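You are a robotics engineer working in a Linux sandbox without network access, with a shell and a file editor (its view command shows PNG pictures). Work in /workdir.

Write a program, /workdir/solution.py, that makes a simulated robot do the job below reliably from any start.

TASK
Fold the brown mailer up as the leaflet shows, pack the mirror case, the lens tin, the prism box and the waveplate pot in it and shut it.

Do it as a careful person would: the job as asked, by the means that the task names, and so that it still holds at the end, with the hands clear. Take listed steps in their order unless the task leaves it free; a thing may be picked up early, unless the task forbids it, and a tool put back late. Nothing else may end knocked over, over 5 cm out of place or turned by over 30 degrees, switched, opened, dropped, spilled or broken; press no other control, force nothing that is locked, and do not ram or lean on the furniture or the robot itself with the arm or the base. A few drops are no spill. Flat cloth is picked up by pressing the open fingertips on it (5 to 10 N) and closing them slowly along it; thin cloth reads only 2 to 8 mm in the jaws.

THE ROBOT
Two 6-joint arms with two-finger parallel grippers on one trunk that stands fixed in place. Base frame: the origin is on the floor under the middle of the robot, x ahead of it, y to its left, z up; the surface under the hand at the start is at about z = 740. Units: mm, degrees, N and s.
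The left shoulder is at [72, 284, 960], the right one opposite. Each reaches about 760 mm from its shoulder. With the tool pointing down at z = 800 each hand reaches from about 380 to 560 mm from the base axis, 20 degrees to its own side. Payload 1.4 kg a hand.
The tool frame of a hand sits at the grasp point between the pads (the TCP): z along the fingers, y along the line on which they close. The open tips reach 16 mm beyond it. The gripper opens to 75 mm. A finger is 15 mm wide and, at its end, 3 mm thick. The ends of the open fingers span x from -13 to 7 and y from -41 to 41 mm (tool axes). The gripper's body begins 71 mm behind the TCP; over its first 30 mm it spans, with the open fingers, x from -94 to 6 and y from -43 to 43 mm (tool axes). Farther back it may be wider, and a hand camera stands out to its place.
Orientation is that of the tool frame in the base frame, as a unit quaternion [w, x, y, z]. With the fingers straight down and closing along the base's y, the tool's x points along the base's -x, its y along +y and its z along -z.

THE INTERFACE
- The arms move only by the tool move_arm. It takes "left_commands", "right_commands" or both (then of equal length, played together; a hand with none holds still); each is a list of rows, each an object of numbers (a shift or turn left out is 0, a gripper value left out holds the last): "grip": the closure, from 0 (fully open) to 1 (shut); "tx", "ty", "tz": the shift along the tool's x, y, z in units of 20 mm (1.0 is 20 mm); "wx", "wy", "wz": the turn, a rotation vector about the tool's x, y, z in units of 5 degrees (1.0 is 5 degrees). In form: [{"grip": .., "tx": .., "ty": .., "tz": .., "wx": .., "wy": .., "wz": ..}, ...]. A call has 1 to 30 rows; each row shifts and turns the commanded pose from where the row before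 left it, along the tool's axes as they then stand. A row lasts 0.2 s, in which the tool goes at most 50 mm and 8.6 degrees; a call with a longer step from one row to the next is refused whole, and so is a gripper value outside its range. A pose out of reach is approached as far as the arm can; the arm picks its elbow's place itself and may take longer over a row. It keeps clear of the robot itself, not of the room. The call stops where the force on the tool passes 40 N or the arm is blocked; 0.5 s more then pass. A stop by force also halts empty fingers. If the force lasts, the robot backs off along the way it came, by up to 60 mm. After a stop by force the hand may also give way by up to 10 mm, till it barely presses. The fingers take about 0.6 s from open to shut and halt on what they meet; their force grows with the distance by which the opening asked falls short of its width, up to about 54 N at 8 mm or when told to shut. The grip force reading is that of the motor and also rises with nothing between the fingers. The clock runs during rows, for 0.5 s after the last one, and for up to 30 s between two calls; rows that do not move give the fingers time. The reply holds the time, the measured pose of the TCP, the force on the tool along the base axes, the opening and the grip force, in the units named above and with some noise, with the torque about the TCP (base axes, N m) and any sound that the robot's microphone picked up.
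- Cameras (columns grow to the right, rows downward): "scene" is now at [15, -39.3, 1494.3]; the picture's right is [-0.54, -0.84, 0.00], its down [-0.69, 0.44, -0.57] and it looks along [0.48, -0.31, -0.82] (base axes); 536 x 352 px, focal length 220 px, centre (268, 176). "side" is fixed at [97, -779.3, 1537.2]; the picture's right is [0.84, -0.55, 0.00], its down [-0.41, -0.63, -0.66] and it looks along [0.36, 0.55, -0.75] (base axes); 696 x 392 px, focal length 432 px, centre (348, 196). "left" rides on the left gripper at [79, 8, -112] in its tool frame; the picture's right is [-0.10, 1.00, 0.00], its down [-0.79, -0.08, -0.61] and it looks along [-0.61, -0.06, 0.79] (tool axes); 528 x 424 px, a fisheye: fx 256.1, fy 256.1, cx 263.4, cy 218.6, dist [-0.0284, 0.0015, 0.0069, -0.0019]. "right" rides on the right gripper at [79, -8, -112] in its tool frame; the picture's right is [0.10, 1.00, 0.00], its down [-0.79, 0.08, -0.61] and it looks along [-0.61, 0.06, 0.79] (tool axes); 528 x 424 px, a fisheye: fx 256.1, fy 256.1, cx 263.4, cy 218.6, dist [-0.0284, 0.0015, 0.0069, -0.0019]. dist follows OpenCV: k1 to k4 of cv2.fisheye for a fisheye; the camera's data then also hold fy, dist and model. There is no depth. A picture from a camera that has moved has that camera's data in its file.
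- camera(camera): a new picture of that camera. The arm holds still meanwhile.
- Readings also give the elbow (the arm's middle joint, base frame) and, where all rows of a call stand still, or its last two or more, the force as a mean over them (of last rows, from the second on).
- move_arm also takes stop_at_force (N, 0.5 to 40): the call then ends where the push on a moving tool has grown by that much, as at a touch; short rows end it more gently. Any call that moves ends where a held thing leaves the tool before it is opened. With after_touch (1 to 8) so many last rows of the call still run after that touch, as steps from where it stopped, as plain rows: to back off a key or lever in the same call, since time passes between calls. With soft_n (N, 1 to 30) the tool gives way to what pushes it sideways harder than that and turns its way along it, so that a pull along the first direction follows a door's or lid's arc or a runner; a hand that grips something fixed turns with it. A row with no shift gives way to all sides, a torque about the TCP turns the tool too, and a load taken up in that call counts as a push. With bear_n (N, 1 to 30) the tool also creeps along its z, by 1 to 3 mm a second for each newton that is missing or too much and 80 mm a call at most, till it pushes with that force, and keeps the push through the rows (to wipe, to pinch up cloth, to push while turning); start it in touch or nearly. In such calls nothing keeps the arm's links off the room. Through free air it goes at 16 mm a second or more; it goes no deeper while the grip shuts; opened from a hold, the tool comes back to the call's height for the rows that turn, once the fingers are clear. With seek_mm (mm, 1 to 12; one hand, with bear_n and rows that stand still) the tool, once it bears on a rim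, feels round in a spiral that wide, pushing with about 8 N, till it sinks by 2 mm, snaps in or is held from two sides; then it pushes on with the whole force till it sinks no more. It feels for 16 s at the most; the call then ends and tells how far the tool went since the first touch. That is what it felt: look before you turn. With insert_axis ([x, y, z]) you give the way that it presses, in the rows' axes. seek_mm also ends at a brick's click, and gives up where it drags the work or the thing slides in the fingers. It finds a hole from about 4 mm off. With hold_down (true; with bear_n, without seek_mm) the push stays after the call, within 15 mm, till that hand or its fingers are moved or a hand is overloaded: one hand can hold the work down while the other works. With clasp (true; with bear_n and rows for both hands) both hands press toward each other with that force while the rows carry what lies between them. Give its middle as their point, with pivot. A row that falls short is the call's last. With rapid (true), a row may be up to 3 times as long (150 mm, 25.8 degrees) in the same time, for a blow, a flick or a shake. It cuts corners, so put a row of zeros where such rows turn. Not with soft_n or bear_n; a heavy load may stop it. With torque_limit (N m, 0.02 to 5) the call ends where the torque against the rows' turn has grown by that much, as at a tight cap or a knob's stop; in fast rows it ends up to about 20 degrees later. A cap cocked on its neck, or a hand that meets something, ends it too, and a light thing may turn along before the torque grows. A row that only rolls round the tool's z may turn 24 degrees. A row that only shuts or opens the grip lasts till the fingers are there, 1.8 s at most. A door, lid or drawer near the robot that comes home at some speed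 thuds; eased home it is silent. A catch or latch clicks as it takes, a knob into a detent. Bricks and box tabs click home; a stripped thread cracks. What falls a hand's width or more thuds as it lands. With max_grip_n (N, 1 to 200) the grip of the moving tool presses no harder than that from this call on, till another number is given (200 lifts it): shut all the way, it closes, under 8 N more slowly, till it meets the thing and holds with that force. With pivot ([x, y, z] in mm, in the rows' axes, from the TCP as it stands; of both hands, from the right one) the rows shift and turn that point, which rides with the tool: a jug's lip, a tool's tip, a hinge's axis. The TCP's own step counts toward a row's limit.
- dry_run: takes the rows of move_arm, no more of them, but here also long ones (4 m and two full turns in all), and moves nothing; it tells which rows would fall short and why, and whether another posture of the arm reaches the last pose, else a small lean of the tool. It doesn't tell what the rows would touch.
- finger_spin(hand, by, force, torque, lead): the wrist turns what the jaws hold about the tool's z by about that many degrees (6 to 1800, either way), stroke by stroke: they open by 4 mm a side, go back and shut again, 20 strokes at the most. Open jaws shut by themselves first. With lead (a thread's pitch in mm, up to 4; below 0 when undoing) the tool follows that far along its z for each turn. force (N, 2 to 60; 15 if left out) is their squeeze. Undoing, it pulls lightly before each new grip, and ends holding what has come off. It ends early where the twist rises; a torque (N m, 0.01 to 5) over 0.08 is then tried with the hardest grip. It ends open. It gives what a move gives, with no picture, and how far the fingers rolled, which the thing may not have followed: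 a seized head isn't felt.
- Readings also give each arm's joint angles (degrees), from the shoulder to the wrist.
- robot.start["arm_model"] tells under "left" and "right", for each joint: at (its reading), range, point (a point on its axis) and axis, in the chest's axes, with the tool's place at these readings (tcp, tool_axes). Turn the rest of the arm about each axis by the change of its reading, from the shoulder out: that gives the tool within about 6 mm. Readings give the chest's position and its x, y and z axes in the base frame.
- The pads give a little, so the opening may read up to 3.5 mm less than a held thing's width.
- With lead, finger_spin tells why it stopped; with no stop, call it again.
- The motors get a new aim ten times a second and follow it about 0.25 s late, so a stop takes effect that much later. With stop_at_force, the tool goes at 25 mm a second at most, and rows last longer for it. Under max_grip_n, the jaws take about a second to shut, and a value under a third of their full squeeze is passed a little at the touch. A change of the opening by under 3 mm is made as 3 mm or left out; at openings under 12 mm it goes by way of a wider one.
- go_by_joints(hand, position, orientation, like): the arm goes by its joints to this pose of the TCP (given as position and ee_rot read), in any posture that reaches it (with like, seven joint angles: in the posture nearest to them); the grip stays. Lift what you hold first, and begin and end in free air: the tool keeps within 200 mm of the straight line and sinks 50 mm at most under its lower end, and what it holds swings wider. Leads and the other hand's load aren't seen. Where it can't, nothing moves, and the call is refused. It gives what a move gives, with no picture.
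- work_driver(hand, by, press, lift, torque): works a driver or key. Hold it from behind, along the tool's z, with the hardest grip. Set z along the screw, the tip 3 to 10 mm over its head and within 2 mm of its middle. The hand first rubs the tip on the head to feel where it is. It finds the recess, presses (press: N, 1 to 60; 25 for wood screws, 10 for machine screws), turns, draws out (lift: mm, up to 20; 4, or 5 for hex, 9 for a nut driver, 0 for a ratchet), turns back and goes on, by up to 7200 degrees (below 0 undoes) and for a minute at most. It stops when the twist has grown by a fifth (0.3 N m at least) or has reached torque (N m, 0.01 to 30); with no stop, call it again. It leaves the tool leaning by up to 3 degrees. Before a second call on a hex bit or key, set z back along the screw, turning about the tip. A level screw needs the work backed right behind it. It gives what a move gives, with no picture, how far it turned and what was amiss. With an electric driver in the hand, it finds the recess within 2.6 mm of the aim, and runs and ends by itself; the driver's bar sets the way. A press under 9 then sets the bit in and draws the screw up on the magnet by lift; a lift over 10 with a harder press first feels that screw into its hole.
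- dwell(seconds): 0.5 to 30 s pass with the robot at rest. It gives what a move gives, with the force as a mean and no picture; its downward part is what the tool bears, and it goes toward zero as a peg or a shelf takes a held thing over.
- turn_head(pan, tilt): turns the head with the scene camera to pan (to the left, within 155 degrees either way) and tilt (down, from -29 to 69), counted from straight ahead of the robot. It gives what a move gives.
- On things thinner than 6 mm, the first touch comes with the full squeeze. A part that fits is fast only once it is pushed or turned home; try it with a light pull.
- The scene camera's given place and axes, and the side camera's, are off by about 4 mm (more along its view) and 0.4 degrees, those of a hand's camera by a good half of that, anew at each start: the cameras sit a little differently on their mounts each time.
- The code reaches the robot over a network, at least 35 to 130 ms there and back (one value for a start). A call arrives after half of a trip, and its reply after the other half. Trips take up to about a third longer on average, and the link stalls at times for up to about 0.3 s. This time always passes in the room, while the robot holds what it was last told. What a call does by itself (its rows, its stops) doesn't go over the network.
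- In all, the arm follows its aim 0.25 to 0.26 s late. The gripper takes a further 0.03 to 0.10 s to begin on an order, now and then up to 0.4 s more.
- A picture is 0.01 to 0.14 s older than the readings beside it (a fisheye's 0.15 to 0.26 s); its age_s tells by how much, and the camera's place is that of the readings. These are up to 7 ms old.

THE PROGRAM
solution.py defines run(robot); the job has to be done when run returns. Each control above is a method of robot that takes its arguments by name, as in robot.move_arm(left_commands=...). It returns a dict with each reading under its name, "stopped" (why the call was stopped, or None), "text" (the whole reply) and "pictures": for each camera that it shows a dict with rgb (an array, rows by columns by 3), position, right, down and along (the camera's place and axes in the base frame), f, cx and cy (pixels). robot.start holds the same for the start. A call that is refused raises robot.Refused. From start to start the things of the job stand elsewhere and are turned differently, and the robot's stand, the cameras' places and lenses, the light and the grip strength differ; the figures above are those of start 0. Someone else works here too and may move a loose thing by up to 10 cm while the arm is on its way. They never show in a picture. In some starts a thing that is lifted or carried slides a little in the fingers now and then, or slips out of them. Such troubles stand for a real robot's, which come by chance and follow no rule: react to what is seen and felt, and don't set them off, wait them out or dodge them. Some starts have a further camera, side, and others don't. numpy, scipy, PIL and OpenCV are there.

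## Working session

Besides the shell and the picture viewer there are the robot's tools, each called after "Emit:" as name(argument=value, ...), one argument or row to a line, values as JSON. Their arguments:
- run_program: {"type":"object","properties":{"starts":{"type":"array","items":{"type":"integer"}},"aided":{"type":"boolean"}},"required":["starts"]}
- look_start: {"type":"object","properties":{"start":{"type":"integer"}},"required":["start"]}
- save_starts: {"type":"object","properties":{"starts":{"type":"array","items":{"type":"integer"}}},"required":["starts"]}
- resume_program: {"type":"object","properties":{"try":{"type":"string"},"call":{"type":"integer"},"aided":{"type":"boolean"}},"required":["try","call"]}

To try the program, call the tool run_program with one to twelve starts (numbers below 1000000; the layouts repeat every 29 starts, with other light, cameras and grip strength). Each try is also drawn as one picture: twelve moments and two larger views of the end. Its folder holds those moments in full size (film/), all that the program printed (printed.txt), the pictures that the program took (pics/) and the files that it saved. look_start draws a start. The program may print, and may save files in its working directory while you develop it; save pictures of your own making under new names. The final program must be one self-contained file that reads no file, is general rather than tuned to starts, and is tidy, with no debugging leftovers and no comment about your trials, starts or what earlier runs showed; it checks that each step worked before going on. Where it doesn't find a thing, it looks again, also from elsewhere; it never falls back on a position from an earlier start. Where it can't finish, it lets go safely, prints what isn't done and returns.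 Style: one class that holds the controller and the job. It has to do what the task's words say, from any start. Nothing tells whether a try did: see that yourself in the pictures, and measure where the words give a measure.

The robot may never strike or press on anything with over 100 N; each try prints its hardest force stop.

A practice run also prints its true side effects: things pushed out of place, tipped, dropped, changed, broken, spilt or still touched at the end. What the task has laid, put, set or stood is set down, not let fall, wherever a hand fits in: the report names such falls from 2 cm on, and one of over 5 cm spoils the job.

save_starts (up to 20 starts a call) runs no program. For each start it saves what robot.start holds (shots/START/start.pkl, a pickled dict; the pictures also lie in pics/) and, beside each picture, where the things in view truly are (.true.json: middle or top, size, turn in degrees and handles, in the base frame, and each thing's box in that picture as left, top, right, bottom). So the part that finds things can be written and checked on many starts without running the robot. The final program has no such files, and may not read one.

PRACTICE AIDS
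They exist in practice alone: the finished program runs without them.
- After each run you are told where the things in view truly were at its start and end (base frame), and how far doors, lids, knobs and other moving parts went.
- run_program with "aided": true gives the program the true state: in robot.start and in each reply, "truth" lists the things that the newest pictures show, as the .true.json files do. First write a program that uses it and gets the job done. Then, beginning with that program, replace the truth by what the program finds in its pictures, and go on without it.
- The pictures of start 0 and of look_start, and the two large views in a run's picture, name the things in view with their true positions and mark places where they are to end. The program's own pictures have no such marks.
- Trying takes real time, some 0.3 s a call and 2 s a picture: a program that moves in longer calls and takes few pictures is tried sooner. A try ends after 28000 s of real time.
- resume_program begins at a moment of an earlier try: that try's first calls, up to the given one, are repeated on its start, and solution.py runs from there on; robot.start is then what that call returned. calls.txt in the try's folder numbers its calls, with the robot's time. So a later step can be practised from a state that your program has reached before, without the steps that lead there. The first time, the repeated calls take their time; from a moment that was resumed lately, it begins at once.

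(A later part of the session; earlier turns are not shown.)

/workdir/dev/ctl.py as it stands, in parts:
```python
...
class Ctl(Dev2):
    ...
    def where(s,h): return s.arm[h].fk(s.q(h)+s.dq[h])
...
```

```bash
mkdir -p /workdir/src /workdir/old; cd /workdir; cat > src/a_head.py <<'EOF'
"""Folds a roll-end mailer from its flat blank, packs four things in it and shuts it.

Units are mm, degrees and N. The mailer frame has its origin on the table under the middle
of the mailer's floor, +Y toward the lid, +X to the right of that and +Z up.
"""
from types import SimpleNamespace

import cv2
import numpy as np
from scipy.ndimage import gaussian_filter1d
from scipy.optimize import least_squares
from scipy.spatial.transform import Rotation

HANDS = ('left', 'right')
SIDE = {'left': -1, 'right': 1}
OTHER = {'left': 'right', 'right': 'left'}
TABLE = 740.0
CARD = 3.0
TIP = 16.0
WORLD = np.eye(4)

JOINTS = [0, 1, 3, 4, 5, 6]                                  # the readings that are real joints
PLAY = np.array([.18, .6, .35, .38, .3, .33])                # how far friction leaves each joint behind
STIFFNESS = np.array([80., 80., 80., 40., 10., 10.]) * 1000  # N mm per radian
# Errors of an arm's readings: joint zeros, tilt of its foot, sag of two joints, seat of its camera.
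ERROR_MEAN = np.r_[np.zeros(8), .15, .6, np.zeros(6)]
ERROR_SPREAD = np.r_[[4.] * 6, .7, .7, .15, .2, 2.5, 2.5, 3., .3, .3, .3]

# Cut edges of the right half of the flat blank, anticlockwise.
OUTLINE = [
    [(11, -129), (104, -129)],
    [(106, -127.2), (142, -124.8), (167, -111.3), (167, -73)],
    [(180, -63.4), (238.8, -60.7), (238.8, -48)],
    [(238.8, -22), (238.8, 22)],
    [(238.8, 48), (238.8, 60.7), (180, 63.4)],
    [(167, 73), (167, 111.3), (142, 124.8), (115, 126.7)],
    [(117, 139.3), (134.8, 158.5), (150.7, 186.7), (150.7, 233.5), (98, 252)],
    [(92.3, 262), (91.8, 300)],
    [(77, 315.6), (0, 315.6)],
]


def pose(place=(0, 0, 0), axes=np.eye(3)):
    matrix = np.eye(4)
    matrix[:3, :3], matrix[:3, 3] = axes, place
    return matrix


def turn(x=0., y=0., z=0.):
    """The rotation matrix of a rotation vector in degrees."""
    return cv2.Rodrigues(np.radians(np.array([x, y, z], float)))[0]


def turn_of(axes):
    """The rotation vector, in degrees, of a rotation matrix."""
    return np.degrees(Rotation.from_matrix(axes[:3, :3]).as_rotvec())


def shift(values):
    """The pose of three shifts and a rotation vector."""
    return pose(values[:3], turn(*values[3:]))


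def flat(x, y, yaw):
    """The frame of something that lies on the table."""
    return pose((x, y, TABLE), turn(z=yaw))


def yaw_of(frame):
    return np.degrees(np.arctan2(frame[1, 0], frame[0, 0]))


def wrap(angle, period=360):
    return (angle + period / 2) % period - period / 2


def inverse(frame):
    return pose(-frame[:3, :3].T @ frame[:3, 3], frame[:3, :3].T)


def apply(frame, points):
    return np.asarray(points, float) @ frame[:3, :3].T + frame[:3, 3]


def unit(vector):
    vector = np.asarray(vector, float)
    return vector / (np.linalg.norm(vector, axis=-1, keepdims=True) + 1e-12)


def polar(angle):
    return np.array([np.cos(np.radians(angle)), np.sin(np.radians(angle))])


def lean(heading, x=0., y=0.):
    """Tool axes: fingers down, the gripper's body toward the heading, then leant toward x and y."""
    return turn(-y, x) @ turn(z=heading) @ np.diag([-1., 1., -1.])


def aim(point, axes, force=(0, 0, 0), width=None, finger=0.):
    """A waypoint: a fingertip at a point, pushing with a force. finger is the tip's y on the tool."""
    place = np.asarray(point, float) - axes @ (0, finger, TIP)
    return SimpleNamespace(pose=pose(place, axes), force=np.asarray(force, float), width=width)


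def blend(first, second, share):
    """The waypoint part of the way from one waypoint to another."""
    a, b = first.pose, second.pose
    axes = a[:3, :3] @ turn(*share * turn_of(inverse(a) @ b))
    tips = apply(a, (0, 0, TIP)) * (1 - share) + apply(b, (0, 0, TIP)) * share
    return aim(tips, axes, first.force * (1 - share) + second.force * share,
               first.width * (1 - share) + second.width * share)


def camera_pose(picture):
    axes = np.array([picture['right'], picture['down'], picture['along']]).T
    return pose(picture['position'], Rotation.from_matrix(axes).as_matrix())


def project(picture, camera, points):
    """The pixels of points, which are given in the same frame as the camera's pose."""
    seen = (points - camera[:3, 3]) @ camera[:3, :3]
    if picture.get('model') == 'fisheye':
        radius = np.hypot(seen[..., 0], seen[..., 1]) + 1e-9
        angle = np.arctan2(radius, seen[..., 2])
        bent = angle * np.polyval([*picture['dist'][::-1], 1], angle ** 2)
        scale = np.where(angle < 1.4, bent / radius, 1e3)
    else:
        scale = 1 / np.maximum(seen[..., 2], 1e-3)
    focal = (picture['f'], picture.get('fy', picture['f']))
    return seen[..., :2] * scale[..., None] * focal + (picture['cx'], picture['cy'])


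def rays(picture, camera, pixels):
    """The directions in which a camera sees these pixels."""
    focal = (picture['f'], picture.get('fy', picture['f']))
    plane = (np.asarray(pixels, float) - (picture['cx'], picture['cy'])) / focal
    depth = np.ones(plane.shape[:-1])
    if picture.get('model') == 'fisheye':
        angle = bent = np.linalg.norm(plane, axis=-1) + 1e-9
        for _ in range(5):
            angle = bent / np.polyval([*picture['dist'][::-1], 1], angle ** 2)
        depth = bent / np.tan(angle)
    return unit(np.concatenate([plane, depth[..., None]], -1)) @ camera[:3, :3].T


def on_level(picture, camera, pixels, height):
    """Where the rays of these pixels meet a level plane."""
    directions = rays(picture, camera, pixels)
    return camera[:3, 3] + directions * (height - camera[2, 3]) / np.minimum(directions[..., 2:], -1e-3)


def outline_points(step=4):
    """Points on the top of the flat blank's cut edges, and the edges' outward normals."""
    points, normals = [], []
    for line in OUTLINE:
        for a, b in zip(np.array(line[:-1], float), np.array(line[1:], float)):
            length, along = np.linalg.norm(b - a), unit(b - a)
            for distance in np.linspace(3, length - 3, int((length - 6) / step) + 1):
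                points.append([*(a + distance * along), CARD])
                normals.append([along[1], -along[0], 0])
    return [np.r_[half, np.multiply(half, (-1, 1, 1))] for half in (points, normals)]

EOF
cat > src/b_arm.py <<'EOF'

class MailerPacker:
    """Drives the two arms and does the job."""

    def __init__(self, robot):
        self.robot = robot
        self.now = robot.start
        self.arms = {hand: self.new_arm(hand) for hand in HANDS}
        self.mailer = WORLD       # the mailer frame in the base frame
        self.views = []           # where the hand cameras stood over the flat blank
        self.lies = []            # the places [x, y, yaw] at which the flat blank has lain
        for hand in HANDS:
            self.resync(hand)

    # ------------------------------------------------------------------ arms

    def new_arm(self, hand):
        model = self.now['arm_model'][hand]
        chest = pose(self.now['chest position'], np.array(self.now['chest axes']).T)
        axes = unit(np.array(model['axis'])[JOINTS] @ chest[:3, :3].T)
        cross = np.cross(np.eye(3), axes[:, None])
        tool = pose(model['tcp'], Rotation.from_matrix(np.array(model['tool_axes']).T).as_matrix())
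        return SimpleNamespace(zero=np.array(model['at'])[JOINTS], limits=np.array(model['range'])[JOINTS],
                               points=apply(chest, np.array(model['point'])[JOINTS]), axes=axes,
                               cross=cross, tool=chest @ tool, errors=ERROR_MEAN.copy())

    def chain(self, hand, joints):
        """The tool's pose as the robot reads it at these joints, and the joints' points and axes."""
        arm = self.arms[hand]
        angles = np.radians(joints - arm.zero)[:, None, None]
        turns = np.eye(3) + np.sin(angles) * arm.cross + (1 - np.cos(angles)) * (arm.cross @ arm.cross)
        axes, place, points, directions = np.eye(3), np.zeros(3), np.zeros((6, 3)), np.zeros((6, 3))
        for i in range(6):
            points[i], directions[i] = axes @ arm.points[i] + place, axes @ arm.axes[i]
            axes = axes @ turns[i]
            place = points[i] - axes @ arm.points[i]
        return pose(place, axes) @ arm.tool, points, directions

    def true_chain(self, hand, joints, errors=None):
        """The same for the true tool, which the errors of the readings put elsewhere."""
        arm = self.arms[hand]
        errors = arm.errors if errors is None else errors
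        tool, points, directions = self.chain(hand, joints + errors[:6])
        lever = apply(tool, (-30, 0, -150)) - points[2:4]
        weight = .015 * (lever[:, 1] * directions[2:4, 0] - lever[:, 0] * directions[2:4, 1])
        sag = np.r_[0, 0, -errors[8:10] * weight, 0, 0]
        tool, points, directions = self.chain(hand, joints + errors[:6] + sag)
        tilt = turn(*errors[6:8])
        foot = pose(arm.points[0] - tilt @ arm.points[0], tilt)
        return foot @ tool, apply(foot, points), directions @ tilt.T

    def solve(self, hand, target, joints, chain=None):
        """The joints nearest to a pose of the tool, and by how much the fingertips miss it."""
        low, high = (self.arms[hand].limits + (1.5, -1.5)).T
        low[2] = 22
        chain = chain or self.true_chain
        for _ in range(30):
            tool, points, directions = chain(hand, joints)
            tip = apply(tool, (0, 0, TIP))
            miss = np.r_[apply(target, (0, 0, TIP)) - tip, turn_of(target[:3, :3] @ tool[:3, :3].T)]
            slopes = np.r_[np.radians(np.cross(directions, tip - points).T), directions.T]
            free = np.ones(6)
            for _ in range(2):
                usable = slopes * free
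                step = np.linalg.solve(usable.T @ usable + .005 * np.eye(6), usable.T @ miss)
                free *= ~((joints <= low) & (step < 0) | (joints >= high) & (step > 0))
            if np.abs(step).max() < .01:
                break
            joints = np.clip(joints + step * min(1, 15 / np.abs(step).max()), low, high)
        return joints, np.linalg.norm(miss)

    def read_tool(self, hand):
        w, x, y, z = self.now[hand + '_ee_rot']
        return pose(self.now[hand + '_position'], Rotation.from_quat([x, y, z, w]).as_matrix())

    def read_joints(self, hand):
        joints = np.array(self.now[hand + '_joint angles'])[JOINTS]
        return self.solve(hand, self.read_tool(hand), joints, self.chain)[0]

    def tool(self, hand):
        """The true pose of the tool in the base frame."""
        return self.true_chain(hand, self.read_joints(hand))[0]

    def tip(self, hand):
        """The point between the fingertips in the mailer frame."""
        return apply(inverse(self.mailer) @ self.tool(hand), (0, 0, TIP))

    def resync(self, hand):
        """Takes where the arm has got to as its command, as the robot does after a stop."""
        arm = self.arms[hand]
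        arm.command, arm.joints = self.read_tool(hand), self.read_joints(hand)
        arm.force, arm.slack, arm.width = np.zeros(3), np.zeros(6), self.now[hand + '_width']

    def call(self, name, **arguments):
        reply = getattr(self.robot, name)(**arguments)
        if 'left_position' in reply:
            self.now = reply
        return reply

    def move(self, paths, frame=None, mm=35., degrees=6., still=0, **options):
        """Takes hands through their waypoints together, by so many mm and degrees a row at most.

        Waypoints are in the mailer frame unless another is given. Tells whether nothing stopped the move.
        """
        frame = self.mailer if frame is None else frame
        count = max(map(len, paths.values()))
        routes = {}
        for hand, path in paths.items():
            arm = self.arms[hand]
            route = [SimpleNamespace(pose=self.true_chain(hand, arm.joints)[0], force=arm.force, width=arm.width)]
            for point in path + path[-1:] * (count - len(path)):
                route.append(SimpleNamespace(pose=frame @ point.pose, force=frame[:3, :3] @ point.force,
                                             width=route[-1].width if point.width is None else point.width))
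            routes[hand] = route
        steps = {hand: [] for hand in paths}
        for leg in range(count):
            legs = {hand: route[leg:leg + 2] for hand, route in routes.items()}
            sizes = [max(np.linalg.norm(b.pose[:3, 3] - a.pose[:3, 3]) / mm, np.linalg.norm(b.force - a.force) / 6,
                         np.linalg.norm(turn_of(inverse(a.pose) @ b.pose)) / degrees) for a, b in legs.values()]
            rows = max(1, int(np.ceil(max(sizes) - 1e-3)))
            for hand, (a, b) in legs.items():
                steps[hand] += [blend(a, b, (i + 1) / rows) for i in range(rows)]
        commands = {hand: [self.command(hand, step) for step in route + route[-1:] * still]
                    for hand, route in steps.items()}
        return self.send(commands, **options)

    def command(self, hand, step):
        """The pose and width to ask for, so that the soft arm reaches a waypoint and pushes as it says."""
        arm = self.arms[hand]
        before = arm.command
        joints, arm.miss = self.solve(hand, step.pose, arm.joints)
        tool, points, directions = self.chain(hand, joints)
        torques = (np.cross(apply(tool, (0, 0, TIP)) - points, step.force) * directions).sum(1)
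        arm.slack = np.clip(arm.slack + (joints - arm.joints) / .05, -1, 1)
        asked = joints + arm.slack * PLAY + np.degrees(torques / STIFFNESS)
        arm.command = self.chain(hand, np.clip(asked, *(arm.limits + (.3, -.3)).T))[0]
        arm.joints, arm.force, arm.width = joints, step.force, step.width
        return before, arm.command, step.width

    def send(self, commands, **options):
        rows = {hand: [] for hand in commands}
        for together in zip(*commands.values()):
            changes = [inverse(before) @ after for before, after, _ in together]
            parts = int(max(max(np.linalg.norm(change[:3, 3]) / 48, np.linalg.norm(turn_of(change)) / 8.3)
                            for change in changes)) + 1
            for hand, change, (_, _, width) in zip(commands, changes, together):
                spin = turn_of(change) / parts
                for part in range(parts):
                    values = np.r_[turn(*-part * spin) @ change[:3, 3] / parts / 20, spin / 5,
                                   np.clip(1 - width / 75, 0, 1)]
                    rows[hand].append(dict(zip(('tx', 'ty', 'tz', 'wx', 'wy', 'wz', 'grip'), values.tolist())))
        for first in range(0, len(rows[hand]), 30):
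            reply = self.call('move_arm', **options,
                              **{name + '_commands': part[first:first + 30] for name, part in rows.items()})
            if reply['stopped'] or any('out of reach' in key for key in reply):
                for hand in commands:
                    self.resync(hand)
                return False
        return True

    # ------------------------------------------------------------------ the flat blank

    def look(self, hand):
        """A picture from a hand's camera, with the camera's true pose in the base frame."""
        picture = self.call('camera', camera=hand)['pictures'][hand]
        picture['mount'] = inverse(self.read_tool(hand)) @ camera_pose(picture)
        picture['joints'] = self.read_joints(hand)
        return picture, self.tool(hand) @ picture['mount'] @ shift(self.arms[hand].errors[10:])

    @staticmethod
    def card_edges(picture, camera, points, normals, reach):
        """Searches across the expected cut edges for the step from brown card to the table."""
        image = cv2.GaussianBlur(picture['rgb'].astype(np.float32), (0, 0), .6)
        pixels = project(picture, camera, points)
        along = unit(project(picture, camera, points + np.cross((0, 0, .5), normals)) - pixels)
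        across = along[:, ::-1] * (1, -1)
        across *= np.sign((across * (project(picture, camera, points + normals / 2) - pixels)).sum(1))[:, None]
        offsets = np.arange(-reach - 6, reach + 6.1, .5)
        line = pixels[:, None] + across[:, None] * offsets[:, None]
        profile = np.mean([cv2.remap(image, (line + side * along[:, None]).astype(np.float32), None,
                                     cv2.INTER_LINEAR) for side in (-1, 0, 1)], 0)
        smooth = gaussian_filter1d(profile, 1.5, axis=1) + 5
        inside, outside = smooth[:, 4:-20], smooth[:, 20:-4]
        warmth = outside[..., 0] / outside[..., 2]
        likely = ((inside[..., 0] / inside[..., 2] > 1.22 * warmth) & (inside[..., 0] > 45)
                  & (outside.mean(-1) > .55 * inside.mean(-1)))
        fall = -gaussian_filter1d(profile, 1.5, axis=1, order=1)[:, 12:-12]
        fall = (fall[..., 0] - .7 * np.median(warmth[likely] if likely.any() else 1) * fall[..., 2]) / inside[..., 0]
        each = np.arange(len(points))
        best = np.clip(np.where(likely, fall, 0).argmax(1), 1, fall.shape[1] - 2)
        before, peak, after = (fall[each, best + i] for i in (-1, 0, 1))
        found = likely[each, best] & (peak > .02) & (peak > before) & (peak > after)
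        distance = offsets[12:-12][best] + .25 * (before - after) / np.minimum(before - 2 * peak + after, -1e-9)
        return found, (pixels + across * distance[:, None])[found], across[found]

    def fit_blank(self, picture, camera, reaches=(25, 18, 10, 6, 4, 3, 3)):
        """Refines a camera's pose in the mailer frame on the flat blank's outline; counts the points that fit."""
        points, normals = outline_points()
        for reach in reaches:
            found, edges, across = self.card_edges(picture, camera, points, normals, reach)
            for _ in range(5):
                misses = [((project(picture, camera @ shift(change), points[found]) - edges) * across).sum(1)
                          for change in np.r_[np.zeros((1, 6)), .01 * np.eye(6)]]
                slopes = (np.array(misses[1:]) - misses[0]) / .01
                weighted = slopes / (1 + (misses[0] / max(.5, reach / 6)) ** 2)
                damping = np.diag([.01] * 3 + [.1] * 3)
                camera = camera @ shift(-np.linalg.solve(weighted @ slopes.T + damping, weighted @ misses[0]))
        return camera, int((np.abs(misses[0]) < .5).sum())

    def fit_arms(self):
        """Finds the arms' errors and the blank's places that explain all views of the blank."""
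        guesses = np.ravel(self.lies)

        def misses(values):
            errors, lies = dict(zip(HANDS, values[:32].reshape(2, 16))), values[32:].reshape(-1, 3)
            result = [(errors[hand] - ERROR_MEAN) / ERROR_SPREAD for hand in HANDS]
            result.append(((lies - guesses.reshape(-1, 3)) / self.lie_spread).ravel())
            for hand, lie, picture, camera in self.views:
                seen = flat(*lies[lie]) @ camera @ inverse(picture['mount'] @ shift(errors[hand][10:]))
                change = inverse(seen) @ self.true_chain(hand, picture['joints'], errors[hand])[0]
                result.append(np.r_[change[:3, 3] / .6, turn_of(change) / .12])
            return np.concatenate(result)

        start = np.r_[self.arms['left'].errors, self.arms['right'].errors, guesses]
        fit = least_squares(misses, start, loss='soft_l1', f_scale=2.5, max_nfev=25, ftol=1e-4)
        for hand, errors in zip(HANDS, fit.x[:32].reshape(2, 16)):
            self.arms[hand].errors = errors
        self.mailer = flat(*fit.x[-3:])
        return fit

    def view_blank(self, hand):
        """Takes a view of the flat blank with a hand's camera and learns from it."""
        picture, camera = self.look(hand)
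        camera, count = self.fit_blank(picture, inverse(self.mailer) @ camera)
        if count < 110:
            return False
        self.views.append((hand, len(self.lies) - 1, picture, camera))
        self.fit_arms()
        return True
EOF
cat > dev/devx.py <<'EOF'

import pickle, os
np.set_printoptions(precision=1, suppress=True, linewidth=200)
SHORT={'front wall':'FW','back wall':'BW','lid':'LID','tuck flap':'TK','left front ear':'LFE','right front ear':'RFE','left back ear':'LBE','right back ear':'RBE','left outer wall':'LO','left wall top':'LT','left inner wall':'LI','right outer wall':'RO','right wall top':'RT','right inner wall':'RI','left lid wing':'LW','right lid wing':'RW'}
class Dev(MailerPacker):
    lie_spread=np.array([.4,.4,.3])
    def __init__(s, robot, state=None):
        s.log=[]; s.calls=0; s.T={}; s.verbose=False
        if state:
            s.__dict__.update(pickle.load(open(f'/workdir/state/{state}.pkl','rb'))); s.robot=robot; s.now=robot.start if 'left_position' in robot.start else s.now
        else: super().__init__(robot)
        s.take(robot.start)
    def take(s,r):
        s.T.update({t['name']:t for t in r.get('truth',[])})
    def call(s,name,**kw):
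        r=super().call(name,**kw); s.calls+=1; s.take(r)
        for l in r['text'].split('\n'):
            if not l.startswith(('left_','right_','chest','head','clock','taken')) and 'allow a turn' not in l and l.strip(): print('   >>',s.calls,l[:230])
        s.log.append(dict(name=name,call=s.calls,reply=r,now={k:v for k,v in s.now.items() if k not in('pictures','truth')},cmd={h:a.command.copy() for h,a in s.arms.items()},errors={h:a.errors.copy() for h,a in s.arms.items()},mailer=s.mailer.copy(),T=dict(s.T),tag=getattr(s,'tag','')))
        return r
    def keep(s,name):
        print('== state',name,'call',s.calls)
        pickle.dump({k:v for k,v in s.__dict__.items() if k not in ('robot','log')},open(f'/workdir/state/{name}.pkl','wb'))
    def save(s): pickle.dump(s.log,open('log.pkl','wb'))
    def pic(s,c='scene',tag=''):
        s.tag=tag
        try: r=s.look(c) if c in HANDS else s.call('camera',camera=c)
        except s.robot.Refused: r=None
        s.tag=''; return r
    def true_lie(s):
        m=s.T['brown mailer']; return [m['centre'][0],m['centre'][1],m['yaw']]
    def sync(s): s.mailer=flat(*s.true_lie())
    def ang(s): return {v:s.T['brown mailer '+k]['now'] for k,v in SHORT.items() if 'brown mailer '+k in s.T}
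    def rep(s,tag='',*hands):
        m=s.T['brown mailer']; D=inverse(s.mailer)@flat(*s.true_lie()); o=f'{tag} #{s.calls} d={D[0,3]:.0f},{D[1,3]:.0f},{yaw_of(D):.0f}'+(f' tilt {m["tilt"]}' if m.get('tilt') else '')
        o+=' '+' '.join('%s=%.0f'%kv for kv in s.ang().items() if abs(kv[1])>1.5)
        for h in hands:
            want=apply(inverse(s.mailer)@s.true_chain(h,s.arms[h].joints)[0],(0,0,TIP))
            o+=f' | {h[0]} {s.tip(h).round(0)} e{(s.tip(h)-want).round(0)} F{(np.array(s.now[h+"_contact_force"])@s.mailer[:3,:3]).round(0)} w{s.now[h+"_width"]:.0f}'+(' MISS %.0f'%s.arms[h].miss if getattr(s.arms[h],'miss',0)>1 else '')
        print(o.replace('. ',' ').replace('.]',']').replace('  ',' ').replace('  ',' '))
    def home(s,*hands):
        s.move({h:[aim((280,-SIDE[h]*450,960),lean(-SIDE[h]*20),width=75)] for h in hands or HANDS},WORLD)
    def prepare(s):
        s.home(); s.pic(); s.lies=[s.true_lie()]; s.sync(); y0=s.mailer[1,3]*.7
        for h in ('right','left'):
            g=-SIDE[h]
            for x,y,z,yaw,pit,ro in [(310,150,884,0,10,0),(330,80,834,-75,0,0),(310,120,810,-20,-15,0),(400,100,840,-30,0,25)]:
                s.move({h:[aim((x,g*y+y0,z),lean(g*yaw,pit,g*ro))]},WORLD,still=3); ok=s.view_blank(h)
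                if not ok: print('no view',h)
            s.home(h)
        f=s.fit_arms(); print('cal',[a.errors.round(1) for a in s.arms.values()],'res',np.abs(f.fun[35:]).mean().round(2),f.x[32:])
def run(robot):
    global D
    D=None
    try: job(robot)
    finally:
        if D is not None: D.save()
def dev(robot,state=None):
    global D
    D=Dev(robot,state); return D
EOF
cat > mk.sh <<'EOF'
#!/bin/bash
cd /workdir; cat src/[a-y]_*.py dev/devx.py "$@" > solution.py; python3 -m py_compile solution.py; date
EOF
cat > dev/e6.py <<'EOF'
def job(robot):
    s=dev(robot); s.prepare(); s.keep('c24')
    # stiffness: press on the bare table
    h='right'
    for (x,y),R in (((330,-400),lean(0)),((420,-420),lean(20,-25,-30))):
        s.move({h:[aim((x,y,850),R,width=0),aim((x,y,750),R)]},WORLD)
        for F in ((0,0,-5),(0,0,-15),(0,0,-25),(8,0,-25),(-8,0,-25),(0,8,-25),(0,-8,-25),(0,0,-10)):
            s.move({h:[aim((x,y,740),R,F)]},WORLD,still=3,mm=8); s.log[-1]['tag']='stiff'
            print(F,apply(s.tool(h),(0,0,16)),s.now[h+'_contact_force'])
        s.move({h:[aim((x,y,850),R)]},WORLD)
    # shape of the gripper, seen by the other hand
    s.move({'left':[aim((420,130,800),lean(-90,0,-35))]},WORLD) if 0 else None
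    for hd,w in ((0,0),(90,0),(90,75)):
        s.move({'right':[aim((400,-130,790),lean(hd),width=w)],'left':[aim((400,60,850),lean(-90,0,62)@turn(z=0))]},WORLD,still=4)
        s.pic('left','grip'); s.pic('right','grip'); s.pic('side','grip')
    s.home()
EOF
./mk.sh dev/e6.py
cat > tmp/t.py <<'EOF'
import pickle,time
exec(open('/workdir/solution.py').read())
class R: start=pickle.load(open('/workdir/shots/24/start.pkl','rb'))
s=MailerPacker(R)
for h in HANDS:
    print(s.read_joints(h),s.tool(h)[:3,3],s.read_tool(h)[:3,3])
t=time.time(); print(s.solve('left',aim((400,60,850),lean(-90,0,62)).pose,s.read_joints('left')),time.time()-t)
print(aim((400,60,850),lean(-90,0,62)).pose, R.start['pictures']['left'].keys())
EOF
python3 tmp/t.py
```

```text
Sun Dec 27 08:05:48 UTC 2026
[32.2 17.7 90.1 71.9 90.3 32.1] [313.5 113.7 951.1] [315.2 112.6 953.2]
[31.  15.4 93.  70.9 89.5 31. ] [ 308.9 -122.6  951.5] [ 310.7 -121.5  953.6]
(array([ 16.3,  23.7, 119.4,   8.1,  32.1, -58. ]), np.float64(0.001040114821474319)) 0.003482341766357422
[[ -0.    1.    0.  400. ]
 [  0.5   0.   -0.9  74.1]
 [ -0.9  -0.   -0.5 857.5]
 [  0.    0.    0.    1. ]] dict_keys(['position', 'right', 'down', 'along', 'f', 'cx', 'cy', 'fy', 'dist', 'model', 'age_s', 'rgb'])
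```

```bash
cd /workdir; sed -i 's/aim((400,-130,790)/aim((400,-75,790)/' dev/e6.py; ./mk.sh dev/e6.py
```

```text
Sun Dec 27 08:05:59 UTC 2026
```

Emit:
run_program(
  starts=[24],
  aided=true,
)

```text
start 24: the program ran to its end; ended at 93 s after 53 calls; force stops 0; side effects: none; picture: runs/013_start24/film.png
truly, at the start (base frame, mm): brown mailer middle [378.0, -29.0, 741.0], turned -79.0 degrees; mirror case middle [577.0, 299.0, 749.0], turned -42.0 degrees; brown mailer inside top [382.0, -28.0, 743.0], turned -79.0 degrees; lens tin middle [486.0, 336.0, 749.0], turned 67.0 degrees; prism box middle [292.0, -280.0, 749.0], turned 128.0 degrees; waveplate pot middle [483.0, -475.0, 749.0], turned -160.0 degrees; brown mailer left outer wall middle [351.0, 108.0, 741.0], turned to 0.0 degrees (shut 90.0, open 0.0); brown mailer left wall top middle [345.0, 143.0, 741.0], turned to 0.0 degrees (shut 90.0, open 0.0); brown mailer right front ear middle [308.0, -180.0, 741.0], turned to -0.0 degrees (shut 90.0, open 0.0); brown mailer left front ear middle [257.0, 85.0, 741.0], turned to -0.0 degrees (shut 90.0, open 0.0); brown mailer left inner wall middle [338.0, 176.0, 741.0], turned to 0.0 degrees (shut 90.0, open 0.0); brown mailer front wall middle [282.0, -48.0, 741.0], turned to 0.0 degrees (shut 90.0, open 0.0); brown mailer right outer wall middle [404.0, -167.0, 741.0], turned to 0.0 degrees (shut 90.0, open 0.0); brown mailer right wall top middle [411.0, -201.0, 741.0], turned to 0.0 degrees (shut 90.0, open 0.0); brown mailer left back ear middle [447.0, 122.0, 741.0], turned to 0.0 degrees (shut 90.0, open 0.0); brown mailer right inner wall middle [417.0, -235.0, 741.0], turned to 0.0 degrees (shut 90.0, open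 0.0)
truly, at the end (base frame, mm): brown mailer middle [378.0, -29.0, 741.0], turned -79.0 degrees; mirror case middle [577.0, 299.0, 749.0], turned -42.0 degrees; brown mailer inside top [382.0, -28.0, 743.0], turned -79.0 degrees; lens tin middle [486.0, 336.0, 749.0], turned 67.0 degrees; prism box middle [292.0, -280.0, 749.0], turned 128.0 degrees; waveplate pot middle [483.0, -475.0, 749.0], turned -160.0 degrees; brown mailer right inner wall middle [417.0, -235.0, 741.0], turned to 0.0 degrees (shut 90.0, open 0.0); brown mailer right front ear middle [308.0, -180.0, 741.0], turned to -0.0 degrees (shut 90.0, open 0.0); brown mailer right wall top middle [411.0, -201.0, 741.0], turned to 0.0 degrees (shut 90.0, open 0.0); brown mailer left inner wall middle [338.0, 176.0, 741.0], turned to 0.0 degrees (shut 90.0, open 0.0); brown mailer right outer wall middle [404.0, -167.0, 741.0], turned to 0.0 degrees (shut 90.0, open 0.0); brown mailer left wall top middle [345.0, 143.0, 741.0], turned to 0.0 degrees (shut 90.0, open 0.0); brown mailer left outer wall middle [351.0, 108.0, 741.0], turned to 0.0 degrees (shut 90.0, open 0.0); brown mailer left front ear middle [257.0, 85.0, 741.0], turned to -0.0 degrees (shut 90.0, open 0.0); brown mailer right back ear middle [498.0, -143.0, 741.0], turned to 0.0 degrees (shut 90.0, open 0.0); brown mailer left back ear middle [447.0, 122.0, 741.0], turned to 0.0 degrees (shut 90.0, open 0.0)
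truly, parts that move: brown mailer left outer wall turns from 90 (shut) to 0 (open) degrees: 0 at the start, 0 to 0 on the way, 0 at the end; brown mailer left wall top turns from 90 (shut) to 0 (open) degrees: 0 at the start, 0 to 0 on the way, 0 at the end; brown mailer right front ear turns from 90 (shut) to 0 (open) degrees: -0 at the start, -0 to -0 on the way, -0 at the end; brown mailer left front ear turns from 90 (shut) to 0 (open) degrees: -0 at the start, -0 to -0 on the way, -0 at the end; brown mailer left inner wall turns from 90 (shut) to 0 (open) degrees: 0 at the start, 0 to 0 on the way, 0 at the end; brown mailer front wall turns from 90 (shut) to 0 (open) degrees: 0 at the start, 0 to 0 on the way, 0 at the end; brown mailer right outer wall turns from 90 (shut) to 0 (open) degrees: 0 at the start, 0 to 0 on the way, 0 at the end; brown mailer right wall top turns from 90 (shut) to 0 (open) degrees: 0 at the start, 0 to 0 on the way, 0 at the end
cal [array([-0.3,  0.4, -0.7,  0.4, -0.1, -1.7,  0.5, -0.2,  0.1,  0.7, -0.9, -1.3,  3.5, -0.2, -0.1, -0. ]), array([-0.6,  1.6, -3.1,  3.7,  0.7, -1.3, -0.4,  0.1,  0.1,  0.8,  1.6, -3.6,  3.7, -0.1,  0.3,  0.2])] res 1.0 [376.2 -29.  -79.4]
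== state c24 call 20
(0, 0, -5) [ 325.5 -397.1  740.5] [0.1, 0.6, 8.8]
(0, 0, -15) [ 324.9 -397.1  739.5] [0.5, 0.4, 15.3]
(0, 0, -25) [ 324.4 -397.3  738.5] [1.5, -1.4, 23.2]
(8, 0, -25) [ 326.  -395.9  739.3] [-1.6, -2.2, 16.3]
(-8, 0, -25) [ 318.9 -398.4  737. ] [5.3, 0.0, 27.5]
(0, 8, -25) [ 323.2 -394.   737.9] [0.2, -7.1, 22.6]
(0, -8, -25) [ 324.  -401.1  738.6] [3.2, 6.2, 21.2]
(0, 0, -10) [ 325.2 -397.2  740.3] [0.3, -0.7, 11.6]
(0, 0, -5) [ 418.1 -420.1  743.5] [-1.7, -1.8, 9.4]
(0, 0, -15) [ 416.9 -421.5  741.2] [-0.4, -1.7, 18.9]
(0, 0, -25) [ 414.5 -421.2  738. ] [-1.1, -0.9, 27.5]
(8, 0, -25) [ 417.4 -421.4  740.5] [-4.5, -0.6, 23.3]
(-8, 0, -25) [ 409.9 -422.5  733.9] [2.4, -1.4, 29.8]
(0, 8, -25) [ 412.9 -418.   736.1] [-3.2, -7.9, 28.0]
(0, -8, -25) [ 415.9 -426.9  739.3] [1.1, 5.8, 25.9]
(0, 0, -10) [ 417.7 -420.9  742.1] [-1.7, -3.1, 15.4]
```

```bash
cd /workdir; cat > tmp/lib.py <<'EOF'
import glob,pickle,sys,os
exec(''.join(open(f).read() for f in sorted(glob.glob('/workdir/src/[a-y]_*.py')))+open('/workdir/dev/devx.py').read())
def blank(st=24):
    class R: start=pickle.load(open(f'/workdir/shots/{st}/start.pkl','rb'))
    return Dev(R)
def last(k=-1): return sorted(glob.glob('/workdir/runs/*'))[k]
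def load(run=None): return pickle.load(open((run or last())+'/log.pkl','rb'))
def bright(im,g=.7): return (255*(im/255.)**g).astype(np.uint8)
def sheet(ims,cols,w=None,name='a'):
    w=w or ims[0].shape[1]; ims=[cv2.resize(i,(w,int(i.shape[0]*w/i.shape[1])),interpolation=cv2.INTER_CUBIC if w>i.shape[1] else cv2.INTER_AREA) for i in ims]
    h=max(i.shape[0] for i in ims); ims=[np.pad(i,((0,h-i.shape[0]),(0,0),(0,0))) for i in ims]
    ims+=[ims[0]*0]*(-len(ims)%cols)
    cv2.imwrite(f'/workdir/tmp/{name}.png',np.vstack([np.hstack(ims[i:i+cols]) for i in range(0,len(ims),cols)])[...,::-1])
EOF
cat > tmp/t.py <<'EOF'
exec(open('/workdir/tmp/lib.py').read())
np.set_printoptions(precision=2)
s=blank(); L=load(); X=[];Y=[]; h='right'
for l in L:
    if l['tag']=='stiff':
        s.now=l['now']; q=s.read_joints(h); qc=s.solve(h,l['cmd'][h],q,s.chain)[0]; T,P,A=s.chain(h,q)
        tau=-(np.cross(A,T[:3,3]-P)@np.array(s.now[h+'_contact_force'])/1000+A@np.array(s.now[h+'_torque']))
        X.append(qc-q);Y.append(tau)
X=np.array(X);Y=np.array(Y)
for j in range(6):
    k=np.polyfit(np.radians(X[:,j]),Y[:,j],1); print(j,k,np.std(np.polyval(k,np.radians(X[:,j]))-Y[:,j]).round(2),np.ptp(X[:,j]).round(1))
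ims=[]
for i,l in enumerate(L):
    if l['tag']=='grip' and 'left' in l['reply']['pictures']:
        s.now=l['now']
        for h in HANDS: s.arms[h].errors=l['errors'][h]
        p=l['reply']['pictures']['left']; C=s.tool('left')@p['mount']@shift(s.arms['left'].errors[10:]); T=s.tool('right')
        u,z=np.meshgrid(np.arange(130,-150,-.5),np.arange(-260,40,.5))
        P=np.stack([u,u*0,z],-1) if not ims else np.stack([u*0+(0 if len(ims)==1 else -44),u,z],-1)
        uv=project(p,C,apply(T,P)).astype(np.float32); im=bright(cv2.remap(p['rgb'],uv,None,cv2.INTER_CUBIC),.5)
        for a in range(-140,130,20): cv2.line(im,(int((130-a)*2),0),(int((130-a)*2),8),(255,0,0)); cv2.putText(im,str(a),(int((130-a)*2)-10,20),0,.3,(255,0,0))
        for a in range(-240,40,20): cv2.line(im,(0,(a+260)*2),(560,(a+260)*2),(0,200,0) if a%100==0 else (150,200,150)); cv2.putText(im,str(a),(0,(a+260)*2),0,.35,(255,0,0))
        cv2.line(im,(260,0),(260,600),(0,200,0))
        ims.append(im)
sheet(ims,3)
EOF
python3 tmp/t.py
```

```text
0 [85.03  0.02] 0.32 3.5
1 [77.54 -0.2 ] 0.36 5.8
2 [64.33  0.66] 0.37 4.6
3 [10.47  0.08] 0.15 8.2
4 [9.83 0.04] 0.07 26.8
5 [ 9.28 -0.02] 0.06 5.9
```

View /workdir/tmp/a.png

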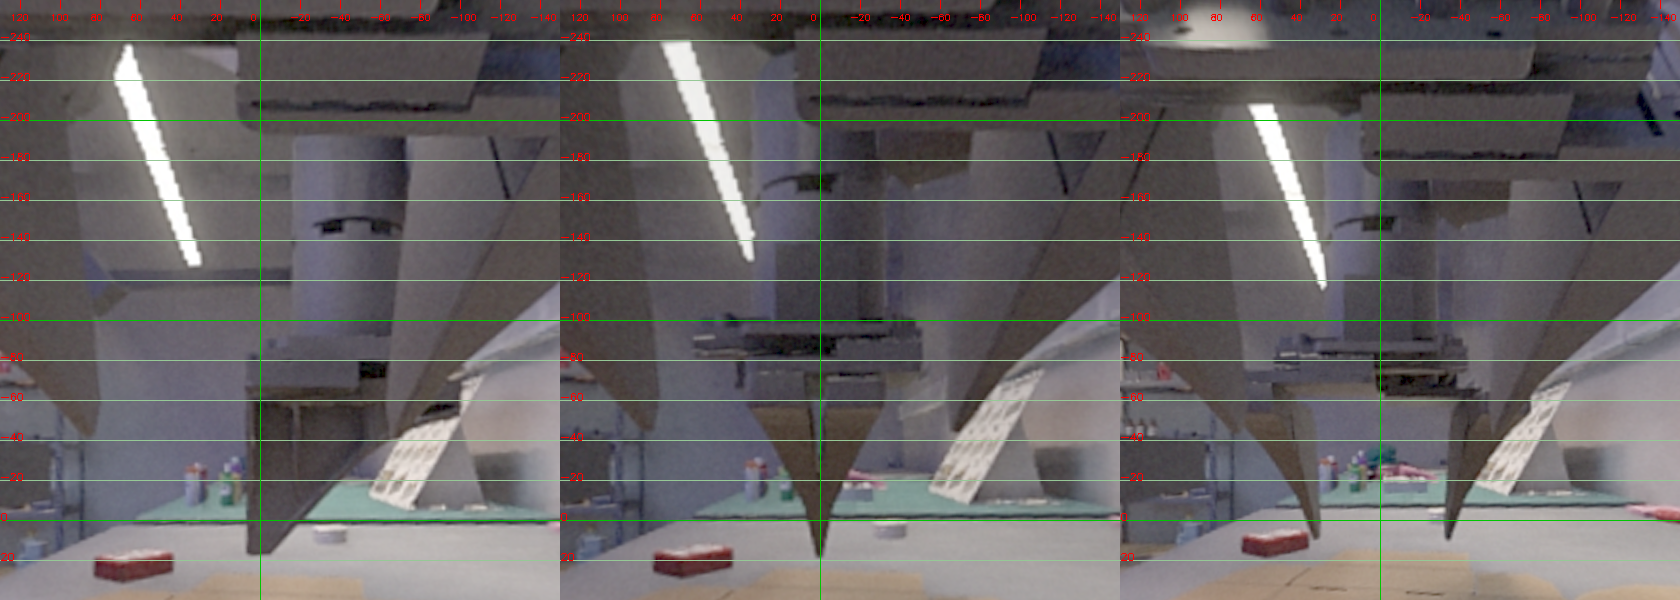

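```bash
cd /workdir; sed -i 's/\[80., 80., 80., 40., 10., 10.\]/[80., 80., 80., 10., 10., 10.]/' src/a_head.py
cat > tmp/col.py <<'EOF'
exec(open('/workdir/tmp/lib.py').read())
from scipy.spatial import cKDTree
def _mirror(poly): return [(-x,y) for x,y in poly][::-1]
PAN={'B':(None,None,None,[(-108.2,-66.4),(108.2,-66.4),(108.2,66.4),(-108.2,66.4)]),
 'FW':('B',(0,-66.4),(-1,0),[(-104.8,-129),(104.8,-129),(104.8,-66.4),(-104.8,-66.4)]),
 'BW':('B',(0,66.4),(1,0),[(-104.8,66.4),(104.8,66.4),(104.8,129),(-104.8,129)]),
 'LID':('BW',(0,129),(1,0),[(-96.6,129),(96.6,129),(96.6,258.6),(-96.6,258.6)]),
 'TK':('LID',(0,258.6),(1,0),[(-92.3,258.6),(92.3,258.6),(91.8,302),(87,311),(77,315.6),(-77,315.6),(-87,311),(-91.8,302)])}
for n,par,x,poly in (('FE','FW',104.8,[(104.8,-127.2),(142,-124.8),(167,-111.3),(167,-73),(163,-69.5),(104.8,-69.5)]),
   ('BE','BW',104.8,[(104.8,69.5),(163,69.5),(167,73),(167,111.3),(142,124.8),(104.8,127.2)]),
   ('O','B',108.2,[(108.2,-68),(171.2,-68),(171.2,68),(108.2,68)]),('T','O',171.2,[(171.2,-63.6),(178,-63.6),(178,63.6),(171.2,63.6)]),
   ('I','T',178,[(178,-63.4),(238.8,-60.7),(238.8,60.7),(178,63.4)]),
   ('W','LID',96.6,[(96.6,131),(117,139.3),(134.8,158.5),(150.7,186.7),(150.7,233.5),(96.6,252.5)])):
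    for sd,sg in (('R',1),('L',-1)):
        PAN[sd+n]=(par if par in ('B','FW','BW','LID') else sd+par,(sg*x,0),(0,-sg),poly if sg>0 else _mirror(poly))
def pposes(ang):
    T={'B':np.eye(4)}
    for n,(par,p,a,poly) in PAN.items():
        if par:
            g=ang.get(n,0); R=turn(a[0]*g,a[1]*g); p=np.array([p[0],p[1],1.5]); T[n]=T[par]@pose(p-R@p,R)
    return T
def on(ang,n,x,y,z=1.5): return apply(pposes(ang)[n],(x,y,z))
def boxpts(x,y,z,st=5):
    g=np.stack(np.meshgrid(*[np.linspace(a,b,max(2,int((b-a)/st)+1)) for a,b in (x,y,z)],indexing='ij'),-1)
    m=np.ones(g.shape[:3],bool); m[1:-1,1:-1,1:-1]=False; return g[m]
def cyl(a,b,r,st=7):
    a,b=np.array(a,float),np.array(b,float); u=unit(b-a); v=unit(np.cross(u,(.3,.5,.8))); w=np.cross(u,v)
    t=np.linspace(0,1,int(np.linalg.norm(b-a)/st)+2); f=np.linspace(0,6.28,int(6.28*r/st)+3)
    return (a+t[:,None,None]*(b-a)+r*(np.cos(f)[:,None]*v+np.sin(f)[:,None]*w)).reshape(-1,3)
FS=np.array([(16,-5,7,2.5),(0,-18,7,6),(-20,-36,7,13),(-40,-55,7,22),(-58,-70,7,30),(-75,-70,7,30)])[::-1]
def parts(h,w):
    F=[]
    for z in np.arange(16,-76,-2.):
        x0,x1,t=[np.interp(z,FS[:,0],FS[:,k]) for k in (1,2,3)]
        F.append(boxpts((x0,x1),(w/2,w/2+t),(z,z),4))
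    F=np.vstack(F); F=np.r_[F,F*(1,-1,1)]; cy=-8*SIDE[h]
    return dict(tip=F[F[:,2]>6],fing=F[F[:,2]<=6],body=boxpts((-94,6),(-45,45),(-101,-71)),cyl=np.r_[cyl((-44,0,-101),(-44,0,-200),30),cyl((-44,0,-200),(-44,0,-255),38)],
                cam=np.r_[boxpts((66,98),(cy-20,cy+20),(-136,-102)),cyl((-14,cy,-120),(70,cy,-120),7)])
def pdist(P,poly):
    poly=np.array(poly,float); a=poly; b=np.roll(poly,-1,0); d=b-a; Q=P[:,None,:2]-a
    t=np.clip((Q*d).sum(-1)/(d*d).sum(-1),0,1); e=np.linalg.norm(Q-t[...,None]*d,axis=-1).min(1)
    cr=d[:,0]*Q[...,1]-d[:,1]*Q[...,0]; ins=(cr>=0).all(1)|(cr<=0).all(1)
    return np.hypot(np.where(ins,0,e),P[:,2]-1.5)-1.5
class Chk:
    def __init__(c,x=350,y=0,yaw=-90):
        c.s=blank(24); c.M=flat(x,y,yaw); c.q={h:c.s.solve(h,aim((330,-SIDE[h]*200,850),lean(-SIDE[h]*-20)).pose,c.s.read_joints(h))[0] for h in HANDS}; c.P={}
    def put(c,h,wp):
        T=c.M@wp.pose; q,miss=c.s.solve(h,T,c.q[h]); c.q[h]=q; _,J,A=c.s.true_chain(h,q)
        P={k:apply(wp.pose,v) for k,v in parts(h,wp.width or 0).items()}; J=apply(inverse(c.M),J)
        P['arm']=np.r_[cyl(J[2],J[3],38,12),cyl(J[1],J[2],38,12)]; c.P[h]=P; return q,miss
    def __call__(c,tag,ang,lim=12,**wps):
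        o=tag; T=pposes(ang)
        for h,wp in wps.items():
            q,miss=c.put(h,wp); o+=f' | {h[0]} q{q.round(0).astype(int)}'+(f' MISS {miss:.0f}' if miss>.5 else '')
            for k,P in c.P[h].items():
                for n in PAN:
                    d=pdist(apply(inverse(T[n]),P),PAN[n][3]).min()
                    if d<(lim if k not in('tip','fing') else 2 if k=='tip' else 3): o+=f' {k}-{n}:{d:.0f}'
                if k not in('tip',) and P[:,2].min()<(2 if k=='fing' else 8): o+=f' {k}-table:{P[:,2].min():.0f}'
                W=apply(c.M,P); m=(W[:,0]<150)&(W[:,2]<920)&(W[:,2]>840)
                if k!='arm' and m.any(): o+=f' {k}-PLATE'
        if len(c.P)==2:
            a,b=[np.vstack(list(c.P[h].values())) for h in HANDS]; d=cKDTree(a[::3]).query(b[::3])[0].min()
            if d<80: o+=f' | hands {d:.0f}'
        print(o.replace('  ',' ').replace('  ',' '))
EOF
cat > tmp/t.py <<'EOF'
exec(open('/workdir/tmp/col.py').read())
c=Chk()
def lid(a,r,x,off=0): return np.r_[x,(66.4,1.5)+r*polar(a)+off*polar(a-90)]
H=aim((-40,30,3),lean(90,-15,-10))
for ly in (-20,-30):
  c('lift %d'%ly,{},left=H,right=aim((153,205,0),lean(90,10,ly)))
for a in (20,40): c('lift',dict(BW=a),left=H,right=aim(lid(a,140,153),lean(90,10,-25)))
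H=aim((-60,-25,3),lean(90,-35,-30))
for a,lx,ly in ((15,45,-15),(30,45,-15),(60,45,-10),(90,45,0),(110,40,0),(125,35,0)): c('push %d'%a,dict(BW=a),left=H,right=aim(lid(a,135,135,12 if a<80 else 8),lean(90,lx,ly)))
c.P.pop('left')
for a,lx,ly in ((140,30,0),(160,25,0),(174,25,0)): c('push %d'%a,dict(BW=a),right=aim(lid(a,135,135,5),lean(90,lx,ly)))
EOF
python3 tmp/t.py
```

```text
lift -20 | l q[ 33 39 107 17 83 34] tip-B:-1 | r q[14 55 76 26 85 15] tip-RW:-1
lift -30 | l q[ 33 39 107 17 83 34] tip-B:-1 | r q[15 49 92 7 88 15] tip-RW:-1 fing-RW:3
lift | l q[ 33 39 107 17 83 34] tip-B:-1 | r q[14 45 85 23 87 15] tip-RW:-1
lift | l q[ 33 39 107 17 83 34] tip-B:-1 | r q[15 36 89 27 87 16] tip-RW:-1
push 15 | l q[ 32 30 152 -47 77 37] tip-B:-1 fing-B:1 | r q[ 4 59 75 23 47 13] tip-RW:2 fing-RW:-1
push 30 | l q[ 32 30 152 -47 77 37] tip-B:-1 fing-B:1 | r q[ 4 53 79 25 47 13] tip-RW:0 fing-RW:-1
push 60 | l q[ 32 30 152 -47 77 37] tip-B:-1 fing-B:1 | r q[ 4 42 84 36 46 11] tip-RW:-1 fing-RW:-1
push 90 | l q[ 32 30 152 -47 77 37] tip-B:-1 fing-B:1 | r q[ 5 35 91 48 45 7] tip-RW:-0 fing-RW:-0
push 110 | l q[ 32 30 152 -47 77 37] tip-B:-1 fing-B:1 body-LID:8 body-LW:8 | r q[ 8 25 105 43 50 10] tip-RW:-1 fing-RW:2
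push 125 | l q[ 32 30 152 -47 77 37] tip-B:-1 fing-B:1 fing-LID:-1 fing-LW:-1 body-LID:-1 body-LW:-1 cyl-LW:-1 | r q[ 10 20 114 38 56 13] tip-RW:-0
push 140 | r q[ 14 17 123 32 61 16] tip-RW:-1
push 160 | r q[ 18 18 131 23 66 19] tip-RW:0
push 174 | r q[ 18 23 135 14 66 20] tip-RW:2
```

```bash
cd /workdir; cat > tmp/t.py <<'EOF'
exec(open('/workdir/tmp/col.py').read())
c=Chk()
def lid(a,r,x,off=0): return np.r_[x,(66.4,1.5)+r*polar(a)+off*polar(a-90)]
for hd,lx,ly in ((0,-40,-20),(20,-35,-30),(0,-25,-35),(-20,-30,-30)):
  H=aim((-50,-25,3),lean(hd,lx,ly))
  c('push 125',dict(BW=125),left=H,right=aim(lid(125,135,135,8),lean(90,35,0)))
def fw(a,r,x,off=0): return np.r_[x,(-66.4,1.5)+(r*polar(a)+off*polar(a-90))*(-1,1)]
H=aim((-45,25,3),lean(0,-30,0))
A=dict(BW=87)
c('fwlift',A,left=H,right=aim((55,-131,0),lean(185,15,-20)))
for a,ly in ((10,-45),(30,-45),(60,-45),(90,-35),(120,-25),(150,-15),(168,-15)): c('fw %d'%a,dict(A,FW=a),left=H,right=aim(fw(a,52,55,4),lean(185,20,ly)))
EOF
python3 tmp/t.py
```

```text
push 125 | l q[ 40 27 149 -39 74 -44] tip-B:-1 fing-B:1 body-LID:-1 body-TK:3 body-LW:1 cyl-LID:11 cyl-TK:12 cyl-LW:10 | r q[ 10 20 114 38 56 13] tip-RW:-0
push 125 | l q[ 44 28 151 -45 86 -24] tip-B:-1 fing-B:1 body-LID:-1 body-TK:4 body-LW:5 | r q[ 10 20 114 38 56 13] tip-RW:-0
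push 125 | l q[ 54 29 148 -39 102 -41] tip-B:-1 fing-B:2 | r q[ 10 20 114 38 56 13] tip-RW:-0
push 125 | l q[ 52 29 151 -43 94 -60] tip-B:-1 fing-B:3 | r q[ 10 20 114 38 56 13] tip-RW:-0
fwlift | l q[ 33 36 113 13 65 -53] tip-B:-1 body-BW:10 body-LID:-1 body-LW:-1 | r q[ 69 21 145 -8 103 -28] tip-FW:-1 body-PLATE cyl-PLATE
fw 10 | l q[ 33 36 113 13 65 -53] tip-B:-1 body-BW:10 body-LID:-1 body-LW:-1 | r q[ 81 30 154 -37 129 -26] tip-FW:-1 fing-FW:-1 body-PLATE cyl-PLATE cam-PLATE
fw 30 | l q[ 33 36 113 13 65 -53] tip-B:-1 body-BW:10 body-LID:-1 body-LW:-1 | r q[ 80 25 154 -33 129 -27] tip-FW:-1 fing-FW:-0 body-PLATE cyl-PLATE cam-PLATE
fw 60 | l q[ 33 36 113 13 65 -53] tip-B:-1 body-BW:10 body-LID:-1 body-LW:-1 | r q[ 76 19 154 -29 126 -32] tip-FW:-0 fing-FW:0 body-PLATE cyl-PLATE
fw 90 | l q[ 33 36 113 13 65 -53] tip-B:-1 body-BW:10 body-LID:-1 body-LW:-1 | r q[ 64 12 149 -17 112 -37] tip-FW:-1
fw 120 | l q[ 33 36 113 13 65 -53] tip-B:-1 body-BW:10 body-LID:-1 body-LW:-1 | r q[ 54 14 141 -6 98 -43] tip-FW:-1 | hands 44
fw 150 | l q[ 33 36 113 13 65 -53] tip-B:-1 body-BW:10 body-LID:-1 body-LW:-1 | r q[ 46 21 131 2 87 -48] tip-FW:-0 | hands 15
fw 168 | l q[ 33 36 113 13 65 -53] tip-B:-1 body-BW:10 body-LID:-1 body-LW:-1 | r q[ 45 24 131 -1 87 -49] tip-FW:-0 | hands 8
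```

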